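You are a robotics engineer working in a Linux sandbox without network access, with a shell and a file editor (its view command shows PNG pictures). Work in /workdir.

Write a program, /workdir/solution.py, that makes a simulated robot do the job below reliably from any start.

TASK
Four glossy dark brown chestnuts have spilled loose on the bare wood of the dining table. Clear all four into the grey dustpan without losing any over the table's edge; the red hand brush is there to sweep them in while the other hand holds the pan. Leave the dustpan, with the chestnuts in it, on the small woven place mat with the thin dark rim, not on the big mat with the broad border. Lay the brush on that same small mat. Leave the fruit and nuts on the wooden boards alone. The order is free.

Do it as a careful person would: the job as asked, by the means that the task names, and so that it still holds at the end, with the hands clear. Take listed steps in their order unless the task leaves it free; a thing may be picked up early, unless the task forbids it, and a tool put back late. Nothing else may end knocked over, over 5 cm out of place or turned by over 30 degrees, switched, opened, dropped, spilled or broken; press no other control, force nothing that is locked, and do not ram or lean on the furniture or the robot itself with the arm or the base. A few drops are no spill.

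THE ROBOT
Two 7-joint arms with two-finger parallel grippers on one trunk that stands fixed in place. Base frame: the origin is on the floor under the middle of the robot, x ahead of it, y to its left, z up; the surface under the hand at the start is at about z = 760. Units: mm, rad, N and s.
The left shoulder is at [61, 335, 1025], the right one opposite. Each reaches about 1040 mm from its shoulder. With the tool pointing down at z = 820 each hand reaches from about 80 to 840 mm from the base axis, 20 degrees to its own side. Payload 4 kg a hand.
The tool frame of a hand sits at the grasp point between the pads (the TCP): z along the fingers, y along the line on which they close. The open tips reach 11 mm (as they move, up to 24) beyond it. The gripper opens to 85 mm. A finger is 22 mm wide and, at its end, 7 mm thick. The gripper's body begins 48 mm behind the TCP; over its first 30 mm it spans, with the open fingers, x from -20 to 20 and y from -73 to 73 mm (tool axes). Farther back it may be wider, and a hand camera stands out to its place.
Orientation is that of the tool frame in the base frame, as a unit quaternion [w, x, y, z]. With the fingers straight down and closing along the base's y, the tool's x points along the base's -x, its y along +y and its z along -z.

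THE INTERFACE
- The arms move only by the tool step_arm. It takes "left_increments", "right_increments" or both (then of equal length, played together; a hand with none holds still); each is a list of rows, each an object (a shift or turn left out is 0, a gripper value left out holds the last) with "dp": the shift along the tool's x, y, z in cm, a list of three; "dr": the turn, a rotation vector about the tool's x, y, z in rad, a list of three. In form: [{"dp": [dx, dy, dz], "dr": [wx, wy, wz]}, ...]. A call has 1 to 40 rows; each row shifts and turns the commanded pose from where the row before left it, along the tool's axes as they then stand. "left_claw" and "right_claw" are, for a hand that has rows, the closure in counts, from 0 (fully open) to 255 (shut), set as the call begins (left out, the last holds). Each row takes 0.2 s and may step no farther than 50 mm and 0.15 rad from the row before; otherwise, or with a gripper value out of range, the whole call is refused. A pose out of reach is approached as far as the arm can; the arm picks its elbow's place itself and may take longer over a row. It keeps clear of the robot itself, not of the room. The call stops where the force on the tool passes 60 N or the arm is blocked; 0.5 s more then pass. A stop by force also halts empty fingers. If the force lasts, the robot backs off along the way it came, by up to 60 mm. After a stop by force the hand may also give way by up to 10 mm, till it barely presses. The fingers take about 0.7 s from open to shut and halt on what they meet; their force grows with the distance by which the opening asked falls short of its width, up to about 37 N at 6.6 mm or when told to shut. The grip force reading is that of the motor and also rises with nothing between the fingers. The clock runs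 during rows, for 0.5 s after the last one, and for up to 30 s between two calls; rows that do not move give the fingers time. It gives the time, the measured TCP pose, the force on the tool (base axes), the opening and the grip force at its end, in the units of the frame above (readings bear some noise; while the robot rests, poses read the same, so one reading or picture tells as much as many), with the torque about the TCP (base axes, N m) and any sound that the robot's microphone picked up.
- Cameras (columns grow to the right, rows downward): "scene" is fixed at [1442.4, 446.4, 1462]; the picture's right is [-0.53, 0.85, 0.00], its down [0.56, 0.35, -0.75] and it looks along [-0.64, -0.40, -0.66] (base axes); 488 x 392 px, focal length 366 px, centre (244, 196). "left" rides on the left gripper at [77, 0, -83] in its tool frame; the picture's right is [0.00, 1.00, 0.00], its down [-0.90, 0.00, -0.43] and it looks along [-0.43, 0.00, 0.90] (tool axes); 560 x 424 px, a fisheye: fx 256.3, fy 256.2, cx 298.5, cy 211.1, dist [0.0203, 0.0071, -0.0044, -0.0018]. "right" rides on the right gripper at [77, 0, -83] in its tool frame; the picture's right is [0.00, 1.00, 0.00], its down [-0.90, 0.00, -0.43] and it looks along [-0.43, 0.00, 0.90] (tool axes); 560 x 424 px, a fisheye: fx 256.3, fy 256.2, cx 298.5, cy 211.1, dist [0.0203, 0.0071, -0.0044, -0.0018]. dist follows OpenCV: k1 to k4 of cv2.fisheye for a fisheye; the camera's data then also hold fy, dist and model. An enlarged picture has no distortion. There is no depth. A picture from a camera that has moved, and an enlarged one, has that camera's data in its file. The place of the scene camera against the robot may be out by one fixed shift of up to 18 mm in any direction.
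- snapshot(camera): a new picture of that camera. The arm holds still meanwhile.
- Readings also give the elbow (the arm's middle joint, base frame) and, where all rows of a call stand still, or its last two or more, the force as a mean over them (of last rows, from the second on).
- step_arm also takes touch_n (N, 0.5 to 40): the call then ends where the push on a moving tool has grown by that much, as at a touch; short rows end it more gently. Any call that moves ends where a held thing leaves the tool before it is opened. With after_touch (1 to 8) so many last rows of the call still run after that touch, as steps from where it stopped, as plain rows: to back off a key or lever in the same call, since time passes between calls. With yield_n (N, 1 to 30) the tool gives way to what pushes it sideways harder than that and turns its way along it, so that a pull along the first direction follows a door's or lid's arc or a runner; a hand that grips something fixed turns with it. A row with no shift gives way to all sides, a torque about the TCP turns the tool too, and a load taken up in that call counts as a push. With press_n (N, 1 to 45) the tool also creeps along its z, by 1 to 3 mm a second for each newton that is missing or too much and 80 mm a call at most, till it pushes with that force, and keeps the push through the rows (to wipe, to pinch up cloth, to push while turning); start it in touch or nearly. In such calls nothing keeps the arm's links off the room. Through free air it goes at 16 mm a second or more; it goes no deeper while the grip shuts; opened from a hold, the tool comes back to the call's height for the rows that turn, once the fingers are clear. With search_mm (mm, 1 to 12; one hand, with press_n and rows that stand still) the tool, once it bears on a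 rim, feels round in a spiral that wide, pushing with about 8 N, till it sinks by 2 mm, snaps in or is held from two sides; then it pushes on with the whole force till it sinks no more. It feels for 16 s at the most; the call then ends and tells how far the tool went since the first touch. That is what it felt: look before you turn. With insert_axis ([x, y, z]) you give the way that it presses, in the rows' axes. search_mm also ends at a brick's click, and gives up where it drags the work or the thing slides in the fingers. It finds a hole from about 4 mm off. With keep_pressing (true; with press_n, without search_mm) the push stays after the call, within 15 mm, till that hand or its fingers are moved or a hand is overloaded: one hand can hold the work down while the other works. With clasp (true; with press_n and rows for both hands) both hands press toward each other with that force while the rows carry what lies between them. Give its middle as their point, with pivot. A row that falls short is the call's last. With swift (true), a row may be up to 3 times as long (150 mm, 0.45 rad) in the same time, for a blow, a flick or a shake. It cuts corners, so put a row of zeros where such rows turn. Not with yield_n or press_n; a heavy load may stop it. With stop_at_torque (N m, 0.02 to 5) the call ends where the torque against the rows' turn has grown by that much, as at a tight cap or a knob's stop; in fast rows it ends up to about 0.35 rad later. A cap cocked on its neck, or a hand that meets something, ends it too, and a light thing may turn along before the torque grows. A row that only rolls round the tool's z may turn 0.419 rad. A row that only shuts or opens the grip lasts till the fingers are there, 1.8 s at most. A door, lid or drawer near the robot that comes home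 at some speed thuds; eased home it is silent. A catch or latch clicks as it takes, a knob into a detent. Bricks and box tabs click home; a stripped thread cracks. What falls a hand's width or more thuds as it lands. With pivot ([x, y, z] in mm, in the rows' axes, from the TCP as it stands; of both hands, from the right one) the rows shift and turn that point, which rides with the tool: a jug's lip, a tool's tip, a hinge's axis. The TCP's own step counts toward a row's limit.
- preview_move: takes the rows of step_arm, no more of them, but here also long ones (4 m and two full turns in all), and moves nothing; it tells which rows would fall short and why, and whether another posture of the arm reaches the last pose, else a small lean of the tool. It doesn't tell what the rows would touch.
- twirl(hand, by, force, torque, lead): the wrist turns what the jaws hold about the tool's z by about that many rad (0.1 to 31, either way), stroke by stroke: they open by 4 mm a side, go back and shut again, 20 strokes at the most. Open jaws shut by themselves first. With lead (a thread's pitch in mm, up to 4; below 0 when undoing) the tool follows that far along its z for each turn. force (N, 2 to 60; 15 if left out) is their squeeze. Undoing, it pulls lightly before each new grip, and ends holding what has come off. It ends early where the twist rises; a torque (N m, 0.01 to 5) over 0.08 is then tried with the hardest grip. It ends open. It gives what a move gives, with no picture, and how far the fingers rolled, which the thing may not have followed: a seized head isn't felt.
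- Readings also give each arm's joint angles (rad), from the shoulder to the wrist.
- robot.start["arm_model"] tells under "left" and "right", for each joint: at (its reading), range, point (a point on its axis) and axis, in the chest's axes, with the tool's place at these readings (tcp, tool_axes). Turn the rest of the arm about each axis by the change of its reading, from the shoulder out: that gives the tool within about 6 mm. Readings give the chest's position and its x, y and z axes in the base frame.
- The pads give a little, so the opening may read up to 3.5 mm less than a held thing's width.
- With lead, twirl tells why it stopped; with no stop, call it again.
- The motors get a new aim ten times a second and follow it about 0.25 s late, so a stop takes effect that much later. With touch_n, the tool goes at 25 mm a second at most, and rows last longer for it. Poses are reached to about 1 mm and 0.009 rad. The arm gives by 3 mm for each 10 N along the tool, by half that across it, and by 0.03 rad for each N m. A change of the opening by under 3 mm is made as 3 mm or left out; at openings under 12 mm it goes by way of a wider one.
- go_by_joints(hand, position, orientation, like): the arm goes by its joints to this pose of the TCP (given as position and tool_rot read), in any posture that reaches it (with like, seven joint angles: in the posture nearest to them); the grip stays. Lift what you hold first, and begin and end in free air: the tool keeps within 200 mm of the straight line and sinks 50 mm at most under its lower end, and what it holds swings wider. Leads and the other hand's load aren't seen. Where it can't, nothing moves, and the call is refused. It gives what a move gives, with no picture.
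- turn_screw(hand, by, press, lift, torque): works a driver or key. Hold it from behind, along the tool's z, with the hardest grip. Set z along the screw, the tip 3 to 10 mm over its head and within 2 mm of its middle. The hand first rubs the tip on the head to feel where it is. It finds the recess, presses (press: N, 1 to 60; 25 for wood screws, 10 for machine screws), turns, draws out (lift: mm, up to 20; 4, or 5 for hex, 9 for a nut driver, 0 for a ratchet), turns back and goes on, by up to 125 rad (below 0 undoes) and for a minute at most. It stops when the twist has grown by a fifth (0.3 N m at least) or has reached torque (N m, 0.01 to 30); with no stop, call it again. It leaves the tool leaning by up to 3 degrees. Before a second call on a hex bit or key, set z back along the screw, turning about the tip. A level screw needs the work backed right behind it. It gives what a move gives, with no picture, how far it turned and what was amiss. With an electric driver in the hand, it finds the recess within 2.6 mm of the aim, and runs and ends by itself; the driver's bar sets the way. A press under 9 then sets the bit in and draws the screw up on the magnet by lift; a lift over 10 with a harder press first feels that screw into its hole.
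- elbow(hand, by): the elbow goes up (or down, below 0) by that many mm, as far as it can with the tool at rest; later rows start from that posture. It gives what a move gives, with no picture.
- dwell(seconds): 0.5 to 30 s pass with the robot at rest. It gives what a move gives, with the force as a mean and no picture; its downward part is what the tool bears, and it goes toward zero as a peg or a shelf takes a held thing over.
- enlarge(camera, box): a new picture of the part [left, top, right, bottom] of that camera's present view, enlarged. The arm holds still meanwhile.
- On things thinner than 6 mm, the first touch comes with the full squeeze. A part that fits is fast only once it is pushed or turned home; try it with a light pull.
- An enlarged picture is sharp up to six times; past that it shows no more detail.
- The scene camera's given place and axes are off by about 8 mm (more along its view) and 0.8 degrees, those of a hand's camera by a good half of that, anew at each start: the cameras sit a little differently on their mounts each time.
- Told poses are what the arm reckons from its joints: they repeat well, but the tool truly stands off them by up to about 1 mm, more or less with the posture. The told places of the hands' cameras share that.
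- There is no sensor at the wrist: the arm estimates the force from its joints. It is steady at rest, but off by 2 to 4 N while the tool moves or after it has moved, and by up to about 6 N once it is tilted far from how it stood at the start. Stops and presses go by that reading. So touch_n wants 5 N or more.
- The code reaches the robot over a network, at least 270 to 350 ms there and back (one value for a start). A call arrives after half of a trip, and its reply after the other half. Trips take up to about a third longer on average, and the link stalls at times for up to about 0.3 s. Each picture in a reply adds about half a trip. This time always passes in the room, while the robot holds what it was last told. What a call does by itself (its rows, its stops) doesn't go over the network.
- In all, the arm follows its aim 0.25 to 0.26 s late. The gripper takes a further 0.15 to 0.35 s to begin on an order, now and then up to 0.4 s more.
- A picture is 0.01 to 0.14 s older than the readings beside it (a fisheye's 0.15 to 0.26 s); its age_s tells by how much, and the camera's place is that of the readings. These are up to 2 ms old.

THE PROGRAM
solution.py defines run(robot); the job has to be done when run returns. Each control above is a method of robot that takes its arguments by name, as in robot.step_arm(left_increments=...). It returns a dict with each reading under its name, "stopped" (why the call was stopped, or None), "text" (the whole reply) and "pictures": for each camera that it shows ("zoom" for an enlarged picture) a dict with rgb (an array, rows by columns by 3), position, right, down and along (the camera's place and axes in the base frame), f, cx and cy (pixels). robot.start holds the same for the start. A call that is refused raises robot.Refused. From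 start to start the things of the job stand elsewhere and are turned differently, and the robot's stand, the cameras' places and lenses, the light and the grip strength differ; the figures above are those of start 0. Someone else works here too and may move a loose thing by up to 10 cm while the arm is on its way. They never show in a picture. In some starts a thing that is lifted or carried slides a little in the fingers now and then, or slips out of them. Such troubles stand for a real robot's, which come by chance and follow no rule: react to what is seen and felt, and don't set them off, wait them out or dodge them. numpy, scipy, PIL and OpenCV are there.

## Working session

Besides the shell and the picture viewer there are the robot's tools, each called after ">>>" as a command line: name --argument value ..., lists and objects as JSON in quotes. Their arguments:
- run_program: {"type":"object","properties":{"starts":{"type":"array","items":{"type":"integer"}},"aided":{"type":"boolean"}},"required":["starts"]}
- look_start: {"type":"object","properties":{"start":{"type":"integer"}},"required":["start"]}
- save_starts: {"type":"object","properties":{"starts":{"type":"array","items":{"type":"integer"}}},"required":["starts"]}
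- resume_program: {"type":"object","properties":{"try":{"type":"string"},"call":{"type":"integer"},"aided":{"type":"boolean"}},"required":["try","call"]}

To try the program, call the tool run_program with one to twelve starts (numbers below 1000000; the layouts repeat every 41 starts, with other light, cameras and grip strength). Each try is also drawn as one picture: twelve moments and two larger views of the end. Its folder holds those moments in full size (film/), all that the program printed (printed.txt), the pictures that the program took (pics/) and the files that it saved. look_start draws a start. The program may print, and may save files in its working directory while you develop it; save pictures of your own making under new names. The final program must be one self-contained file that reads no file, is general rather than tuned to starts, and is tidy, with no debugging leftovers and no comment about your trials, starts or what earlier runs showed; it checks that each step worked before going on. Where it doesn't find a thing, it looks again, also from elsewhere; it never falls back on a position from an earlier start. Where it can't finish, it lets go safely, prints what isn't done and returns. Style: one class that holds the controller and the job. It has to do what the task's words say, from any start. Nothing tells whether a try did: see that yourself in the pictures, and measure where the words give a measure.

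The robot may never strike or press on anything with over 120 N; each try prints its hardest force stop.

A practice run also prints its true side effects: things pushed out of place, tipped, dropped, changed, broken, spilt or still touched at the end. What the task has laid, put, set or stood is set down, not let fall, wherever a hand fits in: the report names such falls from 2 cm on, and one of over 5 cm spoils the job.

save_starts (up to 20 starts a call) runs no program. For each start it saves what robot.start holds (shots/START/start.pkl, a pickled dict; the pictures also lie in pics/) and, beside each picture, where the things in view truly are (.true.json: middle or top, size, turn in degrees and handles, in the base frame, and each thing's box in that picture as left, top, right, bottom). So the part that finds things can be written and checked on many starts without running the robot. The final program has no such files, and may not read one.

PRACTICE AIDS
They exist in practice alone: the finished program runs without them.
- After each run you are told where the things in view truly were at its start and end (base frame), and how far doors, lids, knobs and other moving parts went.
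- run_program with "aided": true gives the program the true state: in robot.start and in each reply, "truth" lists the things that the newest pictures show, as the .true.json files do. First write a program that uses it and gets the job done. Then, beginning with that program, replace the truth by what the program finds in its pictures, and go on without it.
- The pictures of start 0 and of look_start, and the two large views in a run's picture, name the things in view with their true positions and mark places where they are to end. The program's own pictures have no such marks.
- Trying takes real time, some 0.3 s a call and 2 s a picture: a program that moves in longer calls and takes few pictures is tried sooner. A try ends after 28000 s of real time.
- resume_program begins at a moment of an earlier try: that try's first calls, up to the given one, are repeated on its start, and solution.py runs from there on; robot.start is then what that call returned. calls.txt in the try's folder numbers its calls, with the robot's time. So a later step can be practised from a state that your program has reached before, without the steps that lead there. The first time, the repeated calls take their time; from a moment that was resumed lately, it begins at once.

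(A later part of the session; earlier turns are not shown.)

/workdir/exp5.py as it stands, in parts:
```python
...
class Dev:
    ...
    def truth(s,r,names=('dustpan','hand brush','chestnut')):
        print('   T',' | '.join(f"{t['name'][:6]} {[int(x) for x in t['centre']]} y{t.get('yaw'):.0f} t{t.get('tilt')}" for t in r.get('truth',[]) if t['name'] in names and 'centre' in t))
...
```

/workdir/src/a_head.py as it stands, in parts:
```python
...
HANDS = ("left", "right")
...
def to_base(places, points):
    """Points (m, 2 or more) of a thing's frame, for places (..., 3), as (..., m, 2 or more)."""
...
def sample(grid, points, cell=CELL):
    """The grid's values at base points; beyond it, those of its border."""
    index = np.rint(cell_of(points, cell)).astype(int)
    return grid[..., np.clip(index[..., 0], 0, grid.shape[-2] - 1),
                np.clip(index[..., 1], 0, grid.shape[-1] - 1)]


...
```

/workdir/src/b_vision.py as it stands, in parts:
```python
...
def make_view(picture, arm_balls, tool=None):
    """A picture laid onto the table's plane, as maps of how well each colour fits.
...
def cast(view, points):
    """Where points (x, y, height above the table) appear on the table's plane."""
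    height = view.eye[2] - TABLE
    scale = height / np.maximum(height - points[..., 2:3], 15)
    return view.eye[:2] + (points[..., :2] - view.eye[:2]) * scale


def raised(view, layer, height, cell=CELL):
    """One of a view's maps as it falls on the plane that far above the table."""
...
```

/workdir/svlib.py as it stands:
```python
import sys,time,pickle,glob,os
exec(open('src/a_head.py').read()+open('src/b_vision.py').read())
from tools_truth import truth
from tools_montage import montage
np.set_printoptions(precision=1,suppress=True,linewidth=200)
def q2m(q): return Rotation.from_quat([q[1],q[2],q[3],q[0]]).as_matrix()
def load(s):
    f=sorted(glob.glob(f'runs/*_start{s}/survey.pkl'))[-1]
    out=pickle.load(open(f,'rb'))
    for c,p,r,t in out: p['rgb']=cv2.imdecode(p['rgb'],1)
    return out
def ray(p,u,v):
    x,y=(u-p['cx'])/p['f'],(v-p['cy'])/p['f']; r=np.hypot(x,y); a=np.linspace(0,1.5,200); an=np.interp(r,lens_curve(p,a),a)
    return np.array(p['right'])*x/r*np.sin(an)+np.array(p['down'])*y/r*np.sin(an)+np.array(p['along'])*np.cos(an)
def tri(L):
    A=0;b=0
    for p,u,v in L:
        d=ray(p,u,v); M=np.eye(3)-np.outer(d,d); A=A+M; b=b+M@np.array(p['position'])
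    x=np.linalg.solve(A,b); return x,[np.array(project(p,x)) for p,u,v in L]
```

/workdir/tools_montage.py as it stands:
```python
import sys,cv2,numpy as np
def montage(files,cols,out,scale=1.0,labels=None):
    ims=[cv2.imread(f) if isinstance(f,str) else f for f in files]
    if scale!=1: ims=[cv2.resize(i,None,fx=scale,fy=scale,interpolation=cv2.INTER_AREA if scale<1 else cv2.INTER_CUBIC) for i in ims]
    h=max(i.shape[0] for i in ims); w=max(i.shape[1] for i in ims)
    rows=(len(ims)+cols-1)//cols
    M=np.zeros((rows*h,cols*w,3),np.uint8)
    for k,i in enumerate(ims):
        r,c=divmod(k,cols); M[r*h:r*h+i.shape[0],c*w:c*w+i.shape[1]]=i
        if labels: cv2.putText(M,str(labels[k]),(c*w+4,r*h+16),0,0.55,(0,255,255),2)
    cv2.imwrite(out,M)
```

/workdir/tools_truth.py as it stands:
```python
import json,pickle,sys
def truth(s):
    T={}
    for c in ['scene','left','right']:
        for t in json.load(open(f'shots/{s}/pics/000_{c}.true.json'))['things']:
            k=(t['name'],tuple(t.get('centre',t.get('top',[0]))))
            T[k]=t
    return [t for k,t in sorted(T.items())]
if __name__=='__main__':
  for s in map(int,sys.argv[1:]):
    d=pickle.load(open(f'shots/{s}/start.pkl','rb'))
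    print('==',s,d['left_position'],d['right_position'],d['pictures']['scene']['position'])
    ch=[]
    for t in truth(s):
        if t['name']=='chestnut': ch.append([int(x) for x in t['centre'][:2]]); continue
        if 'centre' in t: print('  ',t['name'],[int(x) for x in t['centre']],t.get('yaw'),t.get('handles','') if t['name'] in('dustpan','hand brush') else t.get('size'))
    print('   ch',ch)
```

>>> run_program --starts '[0,1,2,6,7,9,11,17,22,25,27,32]' --aided true

```text
start 0: the program ran to its end; ended at 42 s after 21 calls; force stops 0; side effects: none; picture: runs/011_start0/film.png
truly, at the start (base frame, mm): chestnut middle [637.0, -153.0, 769.0], turned -53.0 degrees; dustpan top [905.0, -252.0, 765.0], turned -169.0 degrees; chestnut middle [587.0, -32.0, 770.0], turned 48.0 degrees; chestnut middle [716.0, -425.0, 769.0], turned 94.0 degrees; chestnut middle [668.0, -453.0, 769.0], turned 105.0 degrees; dustpan middle [942.0, -245.0, 792.0], turned -169.0 degrees; bamboo place mat middle [810.0, 230.0, 762.0], turned 90.0 degrees; hand brush middle [771.0, -20.0, 799.0], turned -180.0 degrees
truly, at the end (base frame, mm): chestnut middle [637.0, -153.0, 769.0], turned -53.0 degrees; dustpan top [905.0, -252.0, 765.0], turned -169.0 degrees; chestnut middle [587.0, -32.0, 770.0], turned 48.0 degrees; chestnut middle [716.0, -425.0, 769.0], turned 94.0 degrees; chestnut middle [668.0, -453.0, 769.0], turned 105.0 degrees; dustpan middle [942.0, -245.0, 792.0], turned -169.0 degrees; bamboo place mat middle [810.0, 230.0, 762.0], turned 90.0 degrees; hand brush middle [771.0, -20.0, 799.0], turned -180.0 degrees; tealight block middle [662.0, 685.0, 785.0], turned -57.0 degrees
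truly, parts that move: torch spark button slides from 0 (shut) to 4 (open) mm: -0 at the start, -0 to -0 on the way, -0 at the end; torch gas valve turns from 0 (shut) to 90 (open) degrees: 0 at the start, 0 to 0 on the way, 0 at the end
home left [500.0, 334.8, 1059.9] [0.016, 0.316, 0.038, 1.431, -0.01, 1.396, 0.026] 7.8 None
home right [500.0, -334.7, 1060.4] [-0.026, 0.316, -0.019, 1.429, 0.009, 1.396, 0.007] 16.1 None
done 39.9

start 1: the program ran to its end; ended at 40 s after 21 calls; force stops 0; side effects: none; picture: runs/011_start1/film.png
truly, at the start (base frame, mm): chestnut middle [600.0, -79.0, 769.0], turned 177.0 degrees; dustpan top [958.0, -211.0, 765.0], turned -171.0 degrees; chestnut middle [697.0, -284.0, 770.0], turned -85.0 degrees; chestnut middle [761.0, -72.0, 769.0], turned -90.0 degrees; chestnut middle [639.0, -375.0, 769.0], turned -8.0 degrees; dustpan middle [995.0, -205.0, 792.0], turned -171.0 degrees; bamboo place mat middle [860.0, 280.0, 762.0], turned 90.0 degrees; hand brush middle [776.0, 30.0, 799.0], turned -167.0 degrees
truly, at the end (base frame, mm): chestnut middle [600.0, -79.0, 769.0], turned 177.0 degrees; dustpan top [958.0, -211.0, 765.0], turned -171.0 degrees; chestnut middle [697.0, -284.0, 770.0], turned -85.0 degrees; chestnut middle [761.0, -72.0, 769.0], turned -90.0 degrees; chestnut middle [639.0, -375.0, 769.0], turned -8.0 degrees; dustpan middle [995.0, -205.0, 792.0], turned -171.0 degrees; bamboo place mat middle [860.0, 280.0, 762.0], turned 90.0 degrees; hand brush middle [776.0, 30.0, 799.0], turned -167.0 degrees; tealight block middle [712.0, 735.0, 785.0], turned -57.0 degrees
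truly, parts that move: torch spark button slides from 0 (shut) to 4 (open) mm: -0 at the start, -0 to -0 on the way, -0 at the end; torch gas valve turns from 0 (shut) to 90 (open) degrees: 0 at the start, 0 to 0 on the way, 0 at the end
home left [500.3, 334.9, 1059.8] [-0.024, 0.318, -0.012, 1.431, 0.002, 1.395, 0.016] 8.2 None
home right [500.4, -334.9, 1059.8] [-0.021, 0.314, -0.01, 1.435, 0.005, 1.391, 0.012] 16.4 None
done 38.5

start 2: the program ran to its end; ended at 39 s after 21 calls; force stops 0; side effects: none; picture: runs/011_start2/film.png
truly, at the start (base frame, mm): chestnut middle [548.0, -110.0, 769.0], turned 146.0 degrees; dustpan top [915.0, -206.0, 765.0], turned 11.0 degrees; chestnut middle [568.0, -314.0, 770.0], turned 13.0 degrees; chestnut middle [574.0, -258.0, 769.0], turned -44.0 degrees; chestnut middle [571.0, -448.0, 769.0], turned -131.0 degrees; dustpan middle [878.0, -213.0, 792.0], turned 11.0 degrees; bamboo place mat middle [810.0, 280.0, 762.0], turned 90.0 degrees; hand brush middle [655.0, 19.0, 799.0], turned 2.0 degrees; torch spark button middle [827.0, -532.0, 908.0], slid to -0.0 (shut 0.0, open 4.0); torch gas valve middle [855.0, -531.0, 887.0], turned to 0.0 degrees (shut 0.0, open 90.0); cook's torch middle [838.0, -562.0, 832.0], turned 20.0 degrees
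truly, at the end (base frame, mm): chestnut middle [548.0, -110.0, 769.0], turned 146.0 degrees; dustpan top [915.0, -206.0, 765.0], turned 11.0 degrees; chestnut middle [568.0, -314.0, 770.0], turned 13.0 degrees; chestnut middle [574.0, -258.0, 769.0], turned -44.0 degrees; chestnut middle [571.0, -448.0, 769.0], turned -131.0 degrees; dustpan middle [878.0, -213.0, 792.0], turned 11.0 degrees; bamboo place mat middle [810.0, 280.0, 762.0], turned 90.0 degrees; hand brush middle [655.0, 19.0, 799.0], turned 2.0 degrees; tealight block middle [662.0, 735.0, 785.0], turned -57.0 degrees
truly, parts that move: torch spark button slides from 0 (shut) to 4 (open) mm: -0 at the start, -0 to -0 on the way, -0 at the end; torch gas valve turns from 0 (shut) to 90 (open) degrees: 0 at the start, 0 to 0 on the way, 0 at the end
home left [500.1, 334.9, 1059.9] [0.009, 0.316, 0.035, 1.431, -0.012, 1.396, 0.03] 7.8 None
home right [500.5, -334.8, 1060.5] [-0.003, 0.319, 0.017, 1.426, -0.007, 1.401, 0.016] 16.4 None
done 37.3

start 6: the program ran to its end; ended at 38 s after 21 calls; force stops 0; side effects: none; picture: runs/011_start6/film.png
truly, at the start (base frame, mm): chestnut middle [651.0, -293.0, 769.0], turned -7.0 degrees; dustpan top [938.0, -226.0, 765.0], turned 162.0 degrees; chestnut middle [630.0, -234.0, 770.0], turned -102.0 degrees; chestnut middle [671.0, -441.0, 769.0], turned 39.0 degrees; chestnut middle [554.0, -401.0, 769.0], turned -95.0 degrees; dustpan middle [974.0, -238.0, 792.0], turned 162.0 degrees; bamboo place mat middle [810.0, 230.0, 762.0], turned 90.0 degrees; hand brush middle [655.0, -10.0, 799.0], turned 173.0 degrees
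truly, at the end (base frame, mm): chestnut middle [651.0, -293.0, 769.0], turned -7.0 degrees; dustpan top [938.0, -226.0, 765.0], turned 162.0 degrees; chestnut middle [630.0, -234.0, 770.0], turned -102.0 degrees; chestnut middle [671.0, -441.0, 769.0], turned 39.0 degrees; chestnut middle [554.0, -401.0, 769.0], turned -95.0 degrees; dustpan middle [974.0, -238.0, 792.0], turned 162.0 degrees; bamboo place mat middle [810.0, 230.0, 762.0], turned 90.0 degrees; hand brush middle [655.0, -10.0, 799.0], turned 173.0 degrees; tealight block middle [662.0, 685.0, 785.0], turned -57.0 degrees
truly, parts that move: torch spark button slides from 0 (shut) to 4 (open) mm: -0 at the start, -0 to -0 on the way, -0 at the end; torch gas valve turns from 0 (shut) to 90 (open) degrees: 0 at the start, 0 to 0 on the way, 0 at the end
home left [499.8, 334.8, 1060.4] [0.0, 0.311, 0.019, 1.436, -0.005, 1.389, 0.024] 8.0 None
home right [499.8, -335.2, 1059.7] [-0.042, 0.318, -0.035, 1.429, 0.009, 1.396, 0.007] 15.8 None
done 36.6

start 7: the program ran to its end; ended at 38 s after 21 calls; force stops 0; side effects: none; picture: runs/011_start7/film.png
truly, at the start (base frame, mm): chestnut middle [513.0, -154.0, 769.0], turned 172.0 degrees; dustpan top [1013.0, -287.0, 765.0], turned -2.0 degrees; chestnut middle [545.0, -284.0, 770.0], turned -22.0 degrees; chestnut middle [651.0, -392.0, 769.0], turned -77.0 degrees; chestnut middle [823.0, -451.0, 769.0], turned -65.0 degrees; dustpan middle [975.0, -286.0, 792.0], turned -2.0 degrees; bamboo place mat middle [810.0, 230.0, 762.0], turned 90.0 degrees; hand brush middle [676.0, -135.0, 799.0], turned 82.0 degrees
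truly, at the end (base frame, mm): chestnut middle [513.0, -154.0, 769.0], turned 172.0 degrees; dustpan top [1013.0, -287.0, 765.0], turned -2.0 degrees; chestnut middle [545.0, -284.0, 770.0], turned -22.0 degrees; chestnut middle [651.0, -392.0, 769.0], turned -77.0 degrees; chestnut middle [823.0, -451.0, 769.0], turned -65.0 degrees; dustpan middle [975.0, -286.0, 792.0], turned -2.0 degrees; bamboo place mat middle [810.0, 230.0, 762.0], turned 90.0 degrees; hand brush middle [676.0, -135.0, 799.0], turned 82.0 degrees; tealight block middle [662.0, 685.0, 785.0], turned -57.0 degrees
truly, parts that move: torch spark button slides from 0 (shut) to 4 (open) mm: -0 at the start, -0 to -0 on the way, -0 at the end; torch gas valve turns from 0 (shut) to 90 (open) degrees: 0 at the start, 0 to 0 on the way, 0 at the end
home left [499.8, 335.0, 1060.0] [-0.009, 0.316, 0.009, 1.433, -0.003, 1.395, 0.016] 8.0 None
home right [499.9, -334.8, 1060.3] [-0.045, 0.318, -0.042, 1.429, 0.01, 1.396, 0.005] 15.8 None
done 36.2

start 9: the program ran to its end; ended at 40 s after 21 calls; force stops 0; side effects: none; picture: runs/011_start9/film.png
truly, at the start (base frame, mm): chestnut middle [585.0, -229.0, 769.0], turned -121.0 degrees; dustpan top [975.0, -185.0, 765.0], turned -179.0 degrees; chestnut middle [717.0, -136.0, 770.0], turned -100.0 degrees; chestnut middle [547.0, -381.0, 769.0], turned 78.0 degrees; chestnut middle [577.0, -512.0, 769.0], turned 54.0 degrees; dustpan middle [1013.0, -184.0, 792.0], turned -179.0 degrees; bamboo place mat middle [810.0, 230.0, 762.0], turned 90.0 degrees; hand brush middle [687.0, -3.0, 799.0], turned -178.0 degrees; torch spark button middle [827.0, -582.0, 908.0], slid to -0.0 (shut 0.0, open 4.0)
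truly, at the end (base frame, mm): chestnut middle [585.0, -229.0, 769.0], turned -121.0 degrees; dustpan top [975.0, -185.0, 765.0], turned -179.0 degrees; chestnut middle [717.0, -136.0, 770.0], turned -100.0 degrees; chestnut middle [547.0, -381.0, 769.0], turned 78.0 degrees; chestnut middle [577.0, -512.0, 769.0], turned 54.0 degrees; dustpan middle [1013.0, -184.0, 792.0], turned -179.0 degrees; bamboo place mat middle [810.0, 230.0, 762.0], turned 90.0 degrees; hand brush middle [687.0, -3.0, 799.0], turned -178.0 degrees; tealight block middle [662.0, 685.0, 785.0], turned -57.0 degrees
truly, parts that move: torch spark button slides from 0 (shut) to 4 (open) mm: -0 at the start, -0 to -0 on the way, -0 at the end; torch gas valve turns from 0 (shut) to 90 (open) degrees: 0 at the start, 0 to 0 on the way, 0 at the end
home left [500.0, 334.9, 1059.9] [-0.01, 0.316, 0.007, 1.431, -0.003, 1.396, 0.017] 7.9 None
home right [499.8, -335.1, 1059.6] [-0.012, 0.316, 0.003, 1.431, -0.002, 1.396, 0.016] 16.7 None
done 38.2

start 11: the program ran to its end; ended at 39 s after 21 calls; force stops 0; side effects: none; picture: runs/011_start11/film.png
truly, at the start (base frame, mm): chestnut middle [721.0, -180.0, 769.0], turned 45.0 degrees; dustpan top [950.0, -210.0, 765.0], turned 180.0 degrees; chestnut middle [783.0, -287.0, 770.0], turned -99.0 degrees; chestnut middle [599.0, -319.0, 769.0], turned 122.0 degrees; chestnut middle [729.0, -544.0, 769.0], turned 61.0 degrees; dustpan middle [988.0, -210.0, 792.0], turned 180.0 degrees; bamboo place mat middle [860.0, 230.0, 762.0], turned 90.0 degrees; hand brush middle [965.0, -8.0, 799.0], turned 173.0 degrees
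truly, at the end (base frame, mm): chestnut middle [721.0, -180.0, 769.0], turned 45.0 degrees; dustpan top [950.0, -210.0, 765.0], turned 180.0 degrees; chestnut middle [783.0, -287.0, 770.0], turned -99.0 degrees; chestnut middle [599.0, -319.0, 769.0], turned 122.0 degrees; chestnut middle [729.0, -544.0, 769.0], turned 61.0 degrees; dustpan middle [988.0, -210.0, 792.0], turned 180.0 degrees; bamboo place mat middle [860.0, 230.0, 762.0], turned 90.0 degrees; hand brush middle [965.0, -8.0, 799.0], turned 173.0 degrees; tealight block middle [712.0, 685.0, 785.0], turned -57.0 degrees
truly, parts that move: torch spark button slides from 0 (shut) to 4 (open) mm: -0 at the start, -0 to -0 on the way, -0 at the end; torch gas valve turns from 0 (shut) to 90 (open) degrees: 0 at the start, 0 to 0 on the way, 0 at the end
home left [500.4, 335.5, 1060.4] [0.007, 0.318, 0.033, 1.426, -0.01, 1.4, 0.026] 8.0 None
home right [500.2, -335.3, 1059.9] [-0.038, 0.319, -0.035, 1.426, 0.012, 1.4, 0.002] 16.0 None
done 37.6

start 17: the program ran to its end; ended at 37 s after 21 calls; force stops 0; side effects: none; picture: runs/011_start17/film.png
truly, at the start (base frame, mm): chestnut middle [265.0, -457.0, 769.0], turned 13.0 degrees; dustpan top [613.0, -842.0, 765.0], turned 114.0 degrees; chestnut middle [505.0, -605.0, 770.0], turned 175.0 degrees; chestnut middle [262.0, -636.0, 769.0], turned 44.0 degrees; chestnut middle [300.0, -827.0, 769.0], turned 142.0 degrees; dustpan middle [629.0, -876.0, 792.0], turned 114.0 degrees; bamboo place mat middle [771.0, -374.0, 762.0], turned 45.0 degrees; hand brush middle [373.0, -470.0, 799.0], turned 57.0 degrees
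truly, at the end (base frame, mm): chestnut middle [265.0, -457.0, 769.0], turned 13.0 degrees; dustpan top [613.0, -842.0, 765.0], turned 114.0 degrees; chestnut middle [505.0, -605.0, 770.0], turned 175.0 degrees; chestnut middle [262.0, -636.0, 769.0], turned 44.0 degrees; chestnut middle [300.0, -827.0, 769.0], turned 142.0 degrees; dustpan middle [629.0, -876.0, 792.0], turned 114.0 degrees; bamboo place mat middle [771.0, -374.0, 762.0], turned 45.0 degrees; hand brush middle [373.0, -470.0, 799.0], turned 57.0 degrees
truly, parts that move: torch spark button slides from 0 (shut) to 4 (open) mm: -0 at the start, -0 to -0 on the way, -0 at the end; torch gas valve turns from 0 (shut) to 90 (open) degrees: 0 at the start, 0 to 0 on the way, 0 at the end
home left [500.5, 335.3, 1060.2] [0.002, 0.318, 0.023, 1.429, -0.007, 1.396, 0.017] 7.2 None
home right [499.8, -334.8, 1060.1] [-0.028, 0.318, -0.019, 1.428, 0.005, 1.398, 0.007] 15.1 None
done 35.1

start 22: the program ran to its end; ended at 41 s after 21 calls; force stops 0; side effects: none; picture: runs/011_start22/film.png
truly, at the start (base frame, mm): chestnut middle [544.0, 323.0, 769.0], turned 144.0 degrees; dustpan top [774.0, 676.0, 765.0], turned -144.0 degrees; chestnut middle [431.0, 397.0, 770.0], turned 60.0 degrees; chestnut middle [764.0, 146.0, 769.0], turned -176.0 degrees; chestnut middle [710.0, 317.0, 769.0], turned -103.0 degrees; dustpan middle [805.0, 699.0, 792.0], turned -144.0 degrees; bamboo place mat middle [410.0, 806.0, 762.0], turned 135.0 degrees; hand brush middle [420.0, 508.0, 799.0], turned 48.0 degrees
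truly, at the end (base frame, mm): chestnut middle [544.0, 323.0, 769.0], turned 144.0 degrees; dustpan top [774.0, 676.0, 765.0], turned -144.0 degrees; chestnut middle [431.0, 397.0, 770.0], turned 60.0 degrees; chestnut middle [764.0, 146.0, 769.0], turned -176.0 degrees; chestnut middle [710.0, 317.0, 769.0], turned -103.0 degrees; dustpan middle [805.0, 699.0, 792.0], turned -144.0 degrees; bamboo place mat middle [410.0, 806.0, 762.0], turned 135.0 degrees; hand brush middle [420.0, 508.0, 799.0], turned 48.0 degrees
truly, parts that move: torch spark button slides from 0 (shut) to 4 (open) mm: -0 at the start, -0 to -0 on the way, -0 at the end; torch gas valve turns from 0 (shut) to 90 (open) degrees: 0 at the start, 0 to 0 on the way, 0 at the end
home left [500.3, 334.7, 1060.4] [-0.023, 0.321, -0.012, 1.424, 0.003, 1.403, 0.007] 8.1 None
home right [500.3, -335.2, 1060.0] [-0.016, 0.316, 0.002, 1.431, -0.002, 1.395, 0.016] 15.8 None
done 39.5

start 25: the program ran to its end; ended at 40 s after 21 calls; force stops 0; side effects: none; picture: runs/011_start25/film.png
truly, at the start (base frame, mm): chestnut middle [559.0, -218.0, 769.0], turned 106.0 degrees; dustpan top [908.0, -260.0, 765.0], turned -175.0 degrees; chestnut middle [645.0, -426.0, 770.0], turned 30.0 degrees; chestnut middle [561.0, -360.0, 769.0], turned -26.0 degrees; chestnut middle [647.0, -188.0, 769.0], turned 122.0 degrees; dustpan middle [946.0, -257.0, 792.0], turned -175.0 degrees; bamboo place mat middle [810.0, 230.0, 762.0], turned 90.0 degrees; hand brush middle [771.0, -20.0, 799.0], turned -180.0 degrees
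truly, at the end (base frame, mm): chestnut middle [559.0, -218.0, 769.0], turned 106.0 degrees; dustpan top [908.0, -260.0, 765.0], turned -175.0 degrees; chestnut middle [645.0, -426.0, 770.0], turned 30.0 degrees; chestnut middle [561.0, -360.0, 769.0], turned -26.0 degrees; chestnut middle [647.0, -188.0, 769.0], turned 122.0 degrees; dustpan middle [946.0, -257.0, 792.0], turned -175.0 degrees; bamboo place mat middle [810.0, 230.0, 762.0], turned 90.0 degrees; hand brush middle [771.0, -20.0, 799.0], turned -180.0 degrees; tealight block middle [662.0, 685.0, 785.0], turned -57.0 degrees
truly, parts that move: torch spark button slides from 0 (shut) to 4 (open) mm: -0 at the start, -0 to -0 on the way, -0 at the end; torch gas valve turns from 0 (shut) to 90 (open) degrees: 0 at the start, 0 to 0 on the way, 0 at the end
home left [500.2, 335.0, 1059.8] [0.016, 0.316, 0.042, 1.431, -0.01, 1.396, 0.028] 7.9 None
home right [500.4, -334.6, 1059.8] [-0.019, 0.319, -0.01, 1.426, 0.007, 1.4, 0.012] 15.7 None
done 38.0

start 27: the program ran to its end; ended at 41 s after 21 calls; force stops 0; side effects: none; picture: runs/011_start27/film.png
truly, at the start (base frame, mm): chestnut middle [647.0, -243.0, 769.0], turned -30.0 degrees; dustpan top [935.0, -230.0, 765.0], turned 168.0 degrees; chestnut middle [713.0, -253.0, 770.0], turned -52.0 degrees; chestnut middle [574.0, -239.0, 769.0], turned -131.0 degrees; chestnut middle [699.0, -553.0, 769.0], turned -1.0 degrees; dustpan middle [972.0, -238.0, 792.0], turned 168.0 degrees; bamboo place mat middle [860.0, 230.0, 762.0], turned 90.0 degrees; hand brush middle [703.0, -12.0, 799.0], turned 165.0 degrees
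truly, at the end (base frame, mm): chestnut middle [647.0, -243.0, 769.0], turned -30.0 degrees; dustpan top [935.0, -230.0, 765.0], turned 168.0 degrees; chestnut middle [713.0, -253.0, 770.0], turned -52.0 degrees; chestnut middle [574.0, -239.0, 769.0], turned -131.0 degrees; chestnut middle [699.0, -553.0, 769.0], turned -1.0 degrees; dustpan middle [972.0, -238.0, 792.0], turned 168.0 degrees; bamboo place mat middle [860.0, 230.0, 762.0], turned 90.0 degrees; hand brush middle [703.0, -12.0, 799.0], turned 165.0 degrees; tealight block middle [712.0, 685.0, 785.0], turned -57.0 degrees
truly, parts that move: torch spark button slides from 0 (shut) to 4 (open) mm: -0 at the start, -0 to -0 on the way, -0 at the end; torch gas valve turns from 0 (shut) to 90 (open) degrees: 0 at the start, 0 to 0 on the way, 0 at the end
home left [500.0, 334.9, 1059.6] [-0.009, 0.316, 0.005, 1.431, 0.002, 1.396, 0.016] 8.0 None
home right [500.0, -334.5, 1060.4] [-0.005, 0.314, 0.012, 1.431, -0.003, 1.395, 0.017] 16.5 None
done 39.2

start 32: the program ran to its end; ended at 40 s after 21 calls; force stops 0; side effects: none; picture: runs/011_start32/film.png
truly, at the start (base frame, mm): chestnut middle [569.0, -176.0, 769.0], turned 148.0 degrees; dustpan top [887.0, -222.0, 765.0], turned 86.0 degrees; chestnut middle [698.0, -422.0, 770.0], turned -71.0 degrees; chestnut middle [699.0, -309.0, 769.0], turned -153.0 degrees; chestnut middle [770.0, -480.0, 769.0], turned -129.0 degrees; dustpan middle [884.0, -260.0, 792.0], turned 86.0 degrees; bamboo place mat middle [860.0, 230.0, 762.0], turned 90.0 degrees; hand brush middle [821.0, -20.0, 799.0], turned -180.0 degrees
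truly, at the end (base frame, mm): chestnut middle [569.0, -176.0, 769.0], turned 148.0 degrees; dustpan top [887.0, -222.0, 765.0], turned 86.0 degrees; chestnut middle [698.0, -422.0, 770.0], turned -71.0 degrees; chestnut middle [699.0, -309.0, 769.0], turned -153.0 degrees; chestnut middle [770.0, -480.0, 769.0], turned -129.0 degrees; dustpan middle [884.0, -260.0, 792.0], turned 86.0 degrees; bamboo place mat middle [860.0, 230.0, 762.0], turned 90.0 degrees; hand brush middle [821.0, -20.0, 799.0], turned -180.0 degrees; tealight block middle [712.0, 685.0, 785.0], turned -57.0 degrees
truly, parts that move: torch spark button slides from 0 (shut) to 4 (open) mm: -0 at the start, -0 to -0 on the way, -0 at the end; torch gas valve turns from 0 (shut) to 90 (open) degrees: 0 at the start, 0 to 0 on the way, 0 at the end
home left [500.0, 335.5, 1060.0] [0.0, 0.318, 0.021, 1.428, -0.005, 1.4, 0.019] 7.9 None
home right [499.7, -334.8, 1060.2] [-0.017, 0.314, -0.009, 1.435, 0.007, 1.391, 0.01] 16.1 None
done 38.1
```

```bash
cd /workdir; cat >> svlib.py <<'E'
def balls(r,hands=('left','right')):
    out=[]
    for h in hands:
        p=np.array(r[h+'_position']); z=q2m(r[h+'_tool_rot'])[:,2]; e=np.array(r[h+'_elbow']); w=p-309.5*z
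        sh=np.array([60,335 if h=='left' else -335,1025.])
        for a,b in ((sh,e),(e,w),(w,p-30*z)):
            for t in np.linspace(0,1,7): out.append((*(a+(b-a)*t),80))
    return out
def views(s):
    V=[]
    for c,p,r,t in load(s):
        if c=='scene': V.append(make_view(p,balls(r)))
        else: V.append(make_view(p,balls(r,[h for h in HANDS if h!=c]),(np.array(r[c+'_position']),q2m(r[c+'_tool_rot']),r[c+'_finger_gap'])))
    return V
def tr(s,n): return [np.array([*t['centre'][:2],np.radians(t['yaw'])]) for t in truth(s%41) if t['name']==n and 'centre' in t]
def show(a): return np.ascontiguousarray(a[::-1,::-1])
ALL=[0,1,2,6,7,9,11,17,22,25,27,32]
E
cat > t.py <<'E'
from svlib import *
ims=[]
for s in (7,17):
    t0=time.time(); V=views(s)[:-1]; print(time.time()-t0)
    W=[raised(v,v.weight**2,10) for v in V]
    f=sum(raised(v,np.float32(v.top),10)*w[...,None] for v,w in zip(V,W))/(sum(W)+1e-6)[...,None]
    ims.append(show(np.uint8(f))[...,::-1])
montage(ims,1,'tmp/m1.png',1.3)
E
python3 t.py
```

```text
0.7886099815368652
0.7935113906860352
```

View /workdir/tmp/m1.png

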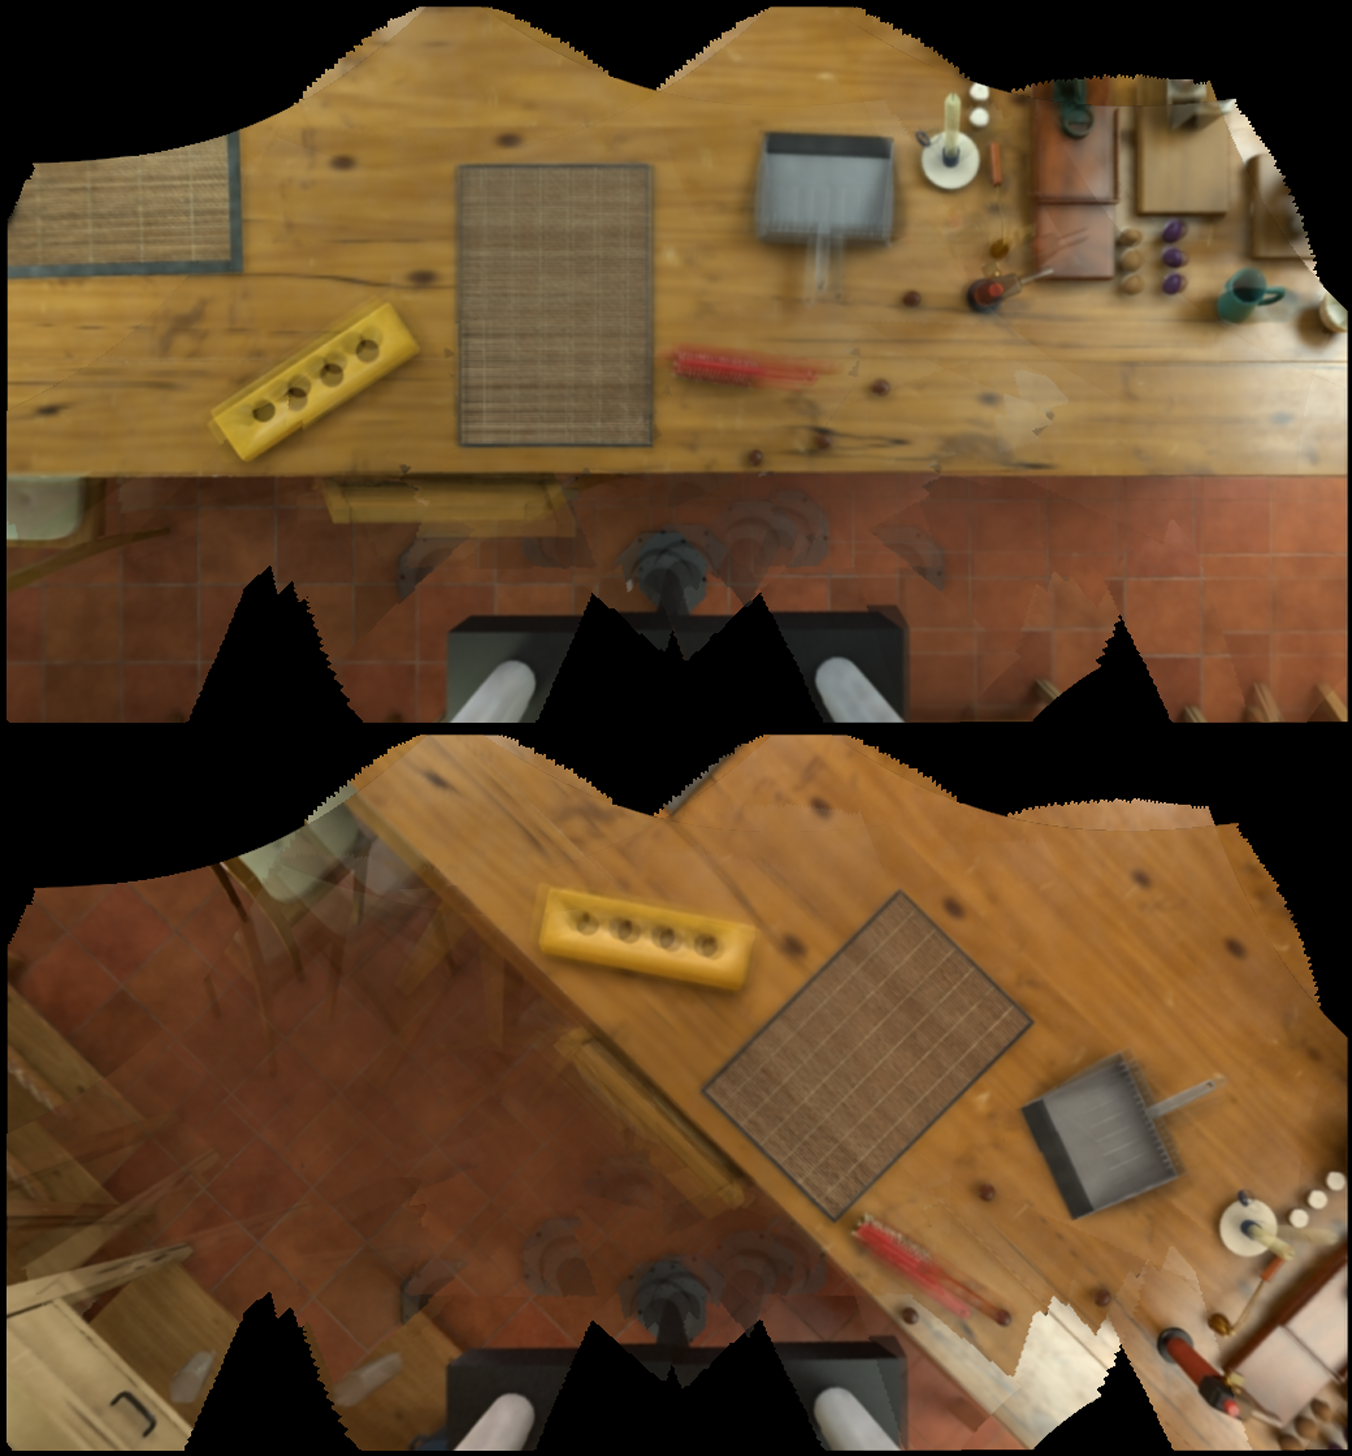

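```bash
cd /workdir; cat > t.py <<'E'
from svlib import *
np.set_printoptions(precision=2,suppress=True,linewidth=220)
for s in ALL:
    V=views(s); mat=tr(s,'bamboo place mat')[0]; pan=tr(s,'dustpan')[0]; br=tr(s,'hand brush')[0]
    # table frame: u = away from edge
    tf=np.array([mat[0],mat[1],mat[2]-np.pi/2])
    g=lambda a,b,z:np.array([(x,y,z) for x in a for y in b],float)
    P={'wood':to_base(tf,g(np.arange(-320,0,20),np.arange(-700,-200,20),0)),'mat':to_base(tf,g(np.arange(-250,250,20),np.arange(-150,150,20),0)),
       'pan':to_base(pan,g(np.arange(0,110,20),np.arange(-80,80,20),4)),'floor':to_base(tf,g(np.arange(-480,-380,20),np.arange(-800,-400,20),0)),
       'nut':np.concatenate([to_base(n,g([-7,0,7],[-7,0,7],12)) for n in tr(s,'chestnut')]),'red':to_base(br,g(np.arange(-10,120,10),[-4,0,4],60))}
    for name,idx in (('L',range(0,12,2)),('R',range(1,12,2)),('S',[12])):
        o=f'{s:2d}{name}'
        for k,p in P.items():
            vals=[]
            for i in idx:
                v=V[i]; c=cast(v,p); ok=sample(v.weight,c)>0.3
                t=np.log(sample(np.moveaxis(v.top,-1,0),c).T[ok]+5.)
                vals.append(np.stack([t[:,0]-t[:,1],t[:,1]-t[:,2],np.exp(t[:,1])],-1))
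            vals=np.concatenate(vals)
            m=np.median(vals,0) if len(vals) else [0,0,0]
            o+=f' {k} {m[0]:5.2f} {m[1]:5.2f} {m[2]:3.0f}|'
        print(o)
E
python3 t.py
```

```text
 0L wood  0.28  0.51 103| mat  0.18  0.31 100| pan -0.06  0.03 150| floor  0.49  0.34  72| nut  0.41  0.34  53| red  1.17  0.15  47|
 0R wood  0.32  0.74  90| mat  0.19  0.33  87| pan -0.06  0.04 115| floor  0.51  0.38  54| nut  0.40  0.42  54| red  1.23  0.20  41|
 0S wood  0.31  0.73  87| mat  0.19  0.33  91| pan -0.06  0.03 111| floor  0.00  0.00   0| nut  0.54  0.47  49| red  1.19  0.22  42|
 1L wood  0.32  0.52 102| mat  0.20  0.32  98| pan -0.04  0.03 130| floor  0.52  0.35  70| nut  0.42  0.42  55| red  1.18  0.15  49|
 1R wood  0.30  0.72  92| mat  0.15  0.31  94| pan -0.08  0.03 116| floor  0.46  0.37  54| nut  0.31  0.65  65| red  1.22  0.20  42|
 1S wood  0.35  0.80 105| mat  0.21  0.33 116| pan -0.02  0.05 127| floor  0.53  0.53  67| nut  0.35  0.79 102| red  0.47  0.38  72|
 2L wood  0.29  0.54 108| mat  0.16  0.30 108| pan -0.07  0.01 150| floor  0.48  0.33  74| nut  0.43  0.45  53| red  1.15  0.13  52|
 2R wood  0.33  0.75 100| mat  0.19  0.33 101| pan -0.05  0.03 131| floor  0.47  0.34  64| nut  0.48  0.49  54| red  1.18  0.17  51|
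 2S wood  0.26  0.34 100| mat  0.19  0.30  96| pan -0.03  0.03 161| floor  0.47  0.40  80| nut  0.30  0.56  82| red  0.97  0.11  58|
 6L wood  0.27  0.45 106| mat  0.15  0.27  99| pan -0.09 -0.02 143| floor  0.46  0.30  77| nut  0.36  0.37  53| red  0.99  0.06  58|
 6R wood  0.33  0.71 105| mat  0.19  0.31 102| pan -0.05  0.02 128| floor  0.47  0.34  65| nut  0.39  0.37  64| red  1.21  0.16  48|
 6S wood  0.28  0.53  78| mat  0.15  0.29  85| pan -0.11 -0.01 117| floor  0.00  0.00   0| nut  0.00  0.00   0| red  1.06  0.26  40|
 7L wood  0.26  0.45 108| mat  0.13  0.29 103| pan -0.10  0.00 142| floor  0.45  0.32  76| nut  0.35  0.38  54| red  1.16  0.15  46|
 7R wood  0.30  0.71 108| mat  0.16  0.31 107| pan -0.08  0.01 138| floor  0.45  0.33  66| nut  0.45  0.47  54| red  1.20  0.16  48|
 7S wood  0.32  0.71  95| mat  0.19  0.32  95| pan -0.07  0.00 129| floor  0.51  0.43  68| nut  0.46  0.58  47| red  1.26  0.22  40|
 9L wood  0.24  0.50 101| mat  0.13  0.28  95| pan -0.11  0.00 114| floor  0.44  0.32  72| nut  0.34  0.30  55| red  1.08  0.10  52|
 9R wood  0.32  0.71 105| mat  0.18  0.31 100| pan -0.05  0.03 125| floor  0.48  0.33  63| nut  0.42  0.42  57| red  1.20  0.18  47|
 9S wood  0.30  0.70 101| mat  0.14  0.23 117| pan -0.07  0.01 122| floor  0.00  0.00   0| nut  0.31  0.56  87| red  0.29  0.16 116|
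11L wood  0.25  0.47 110| mat  0.17  0.30  99| pan -0.07  0.01 132| floor  0.47  0.32  75| nut  0.29  0.34  71| red  1.01  0.09  57|
11R wood  0.31  0.75 110| mat  0.19  0.34 101| pan -0.05  0.05 133| floor  0.53  0.43  66| nut  0.35  0.47  69| red  0.98  0.15  61|
11S wood  0.31  0.74 105| mat  0.18  0.32 104| pan -0.06  0.05 125| floor  0.00  0.00   0| nut  0.32  0.80  99| red  0.31  0.66  79|
17L wood  0.15  0.20 147| mat  0.22  0.34  96| pan -0.03  0.04 132| floor  0.39  0.27  89| nut  0.23  0.19  94| red  0.86  0.11  71|
17R wood  0.43  0.80  95| mat  0.30  0.38  93| pan  0.04  0.08 119| floor  0.00  0.00   0| nut  0.53  0.50  54| red  1.22  0.21  49|
17S wood  0.30  0.68  93| mat  0.18  0.32  89| pan -0.08  0.02 118| floor  0.46  0.39  60| nut  0.29  0.56  89| red  1.07  0.12  49|
22L wood  0.26  0.69 111| mat  0.13  0.30 104| pan -0.12  0.00 133| floor  0.50  0.42  44| nut  0.37  0.41  59| red  1.18  0.13  46|
22R wood  0.27  0.69 110| mat  0.13  0.27  96| pan -0.10  0.02 141| floor  0.47  0.42  48| nut  0.35  0.33  61| red  0.85  0.05  69|
22S wood  0.38  0.83  93| mat  0.25  0.37  99| pan -0.01  0.06 115| floor  0.00  0.00   0| nut  0.38  0.91  92| red  1.24  0.23  43|
25L wood  0.28  0.50 101| mat  0.17  0.31  98| pan -0.07  0.03 131| floor  0.49  0.35  71| nut  0.41  0.39  53| red  1.13  0.14  47|
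25R wood  0.33  0.72 103| mat  0.19  0.31 102| pan -0.04  0.03 127| floor  0.48  0.35  62| nut  0.44  0.45  54| red  1.22  0.19  47|
25S wood  0.27  0.56  80| mat  0.16  0.30  86| pan -0.11  0.01 133| floor  0.00  0.00   0| nut  0.39  0.65  42| red  1.03  0.11  46|
27L wood  0.27  0.47 111| mat  0.17  0.34 103| pan -0.07  0.06 161| floor  0.47  0.37  81| nut  0.41  0.45  56| red  1.07  0.16  54|
27R wood  0.30  0.70 104| mat  0.17  0.32 105| pan -0.07  0.03 125| floor  0.52  0.42  61| nut  0.32  0.36  76| red  1.15  0.18  50|
27S wood  0.33  0.74  95| mat  0.18  0.29 107| pan -0.04  0.05 119| floor  0.50  0.57  59| nut  0.32  0.71  82| red  0.43  0.23 102|
32L wood  0.26  0.40 108| mat  0.20  0.33 105| pan -0.04  0.04 153| floor  0.50  0.36  78| nut  0.43  0.44  52| red  1.20  0.17  49|
32R wood  0.31  0.70  91| mat  0.18  0.31  93| pan -0.06  0.02 119| floor  0.51  0.40  56| nut  0.39  0.47  48| red  1.19  0.16  44|
32S wood  0.30  0.70 104| mat  0.18  0.30 119| pan -0.06  0.02 137| floor  0.43  0.45  68| nut  0.31  0.75 104| red  0.17  0.26 100|
```

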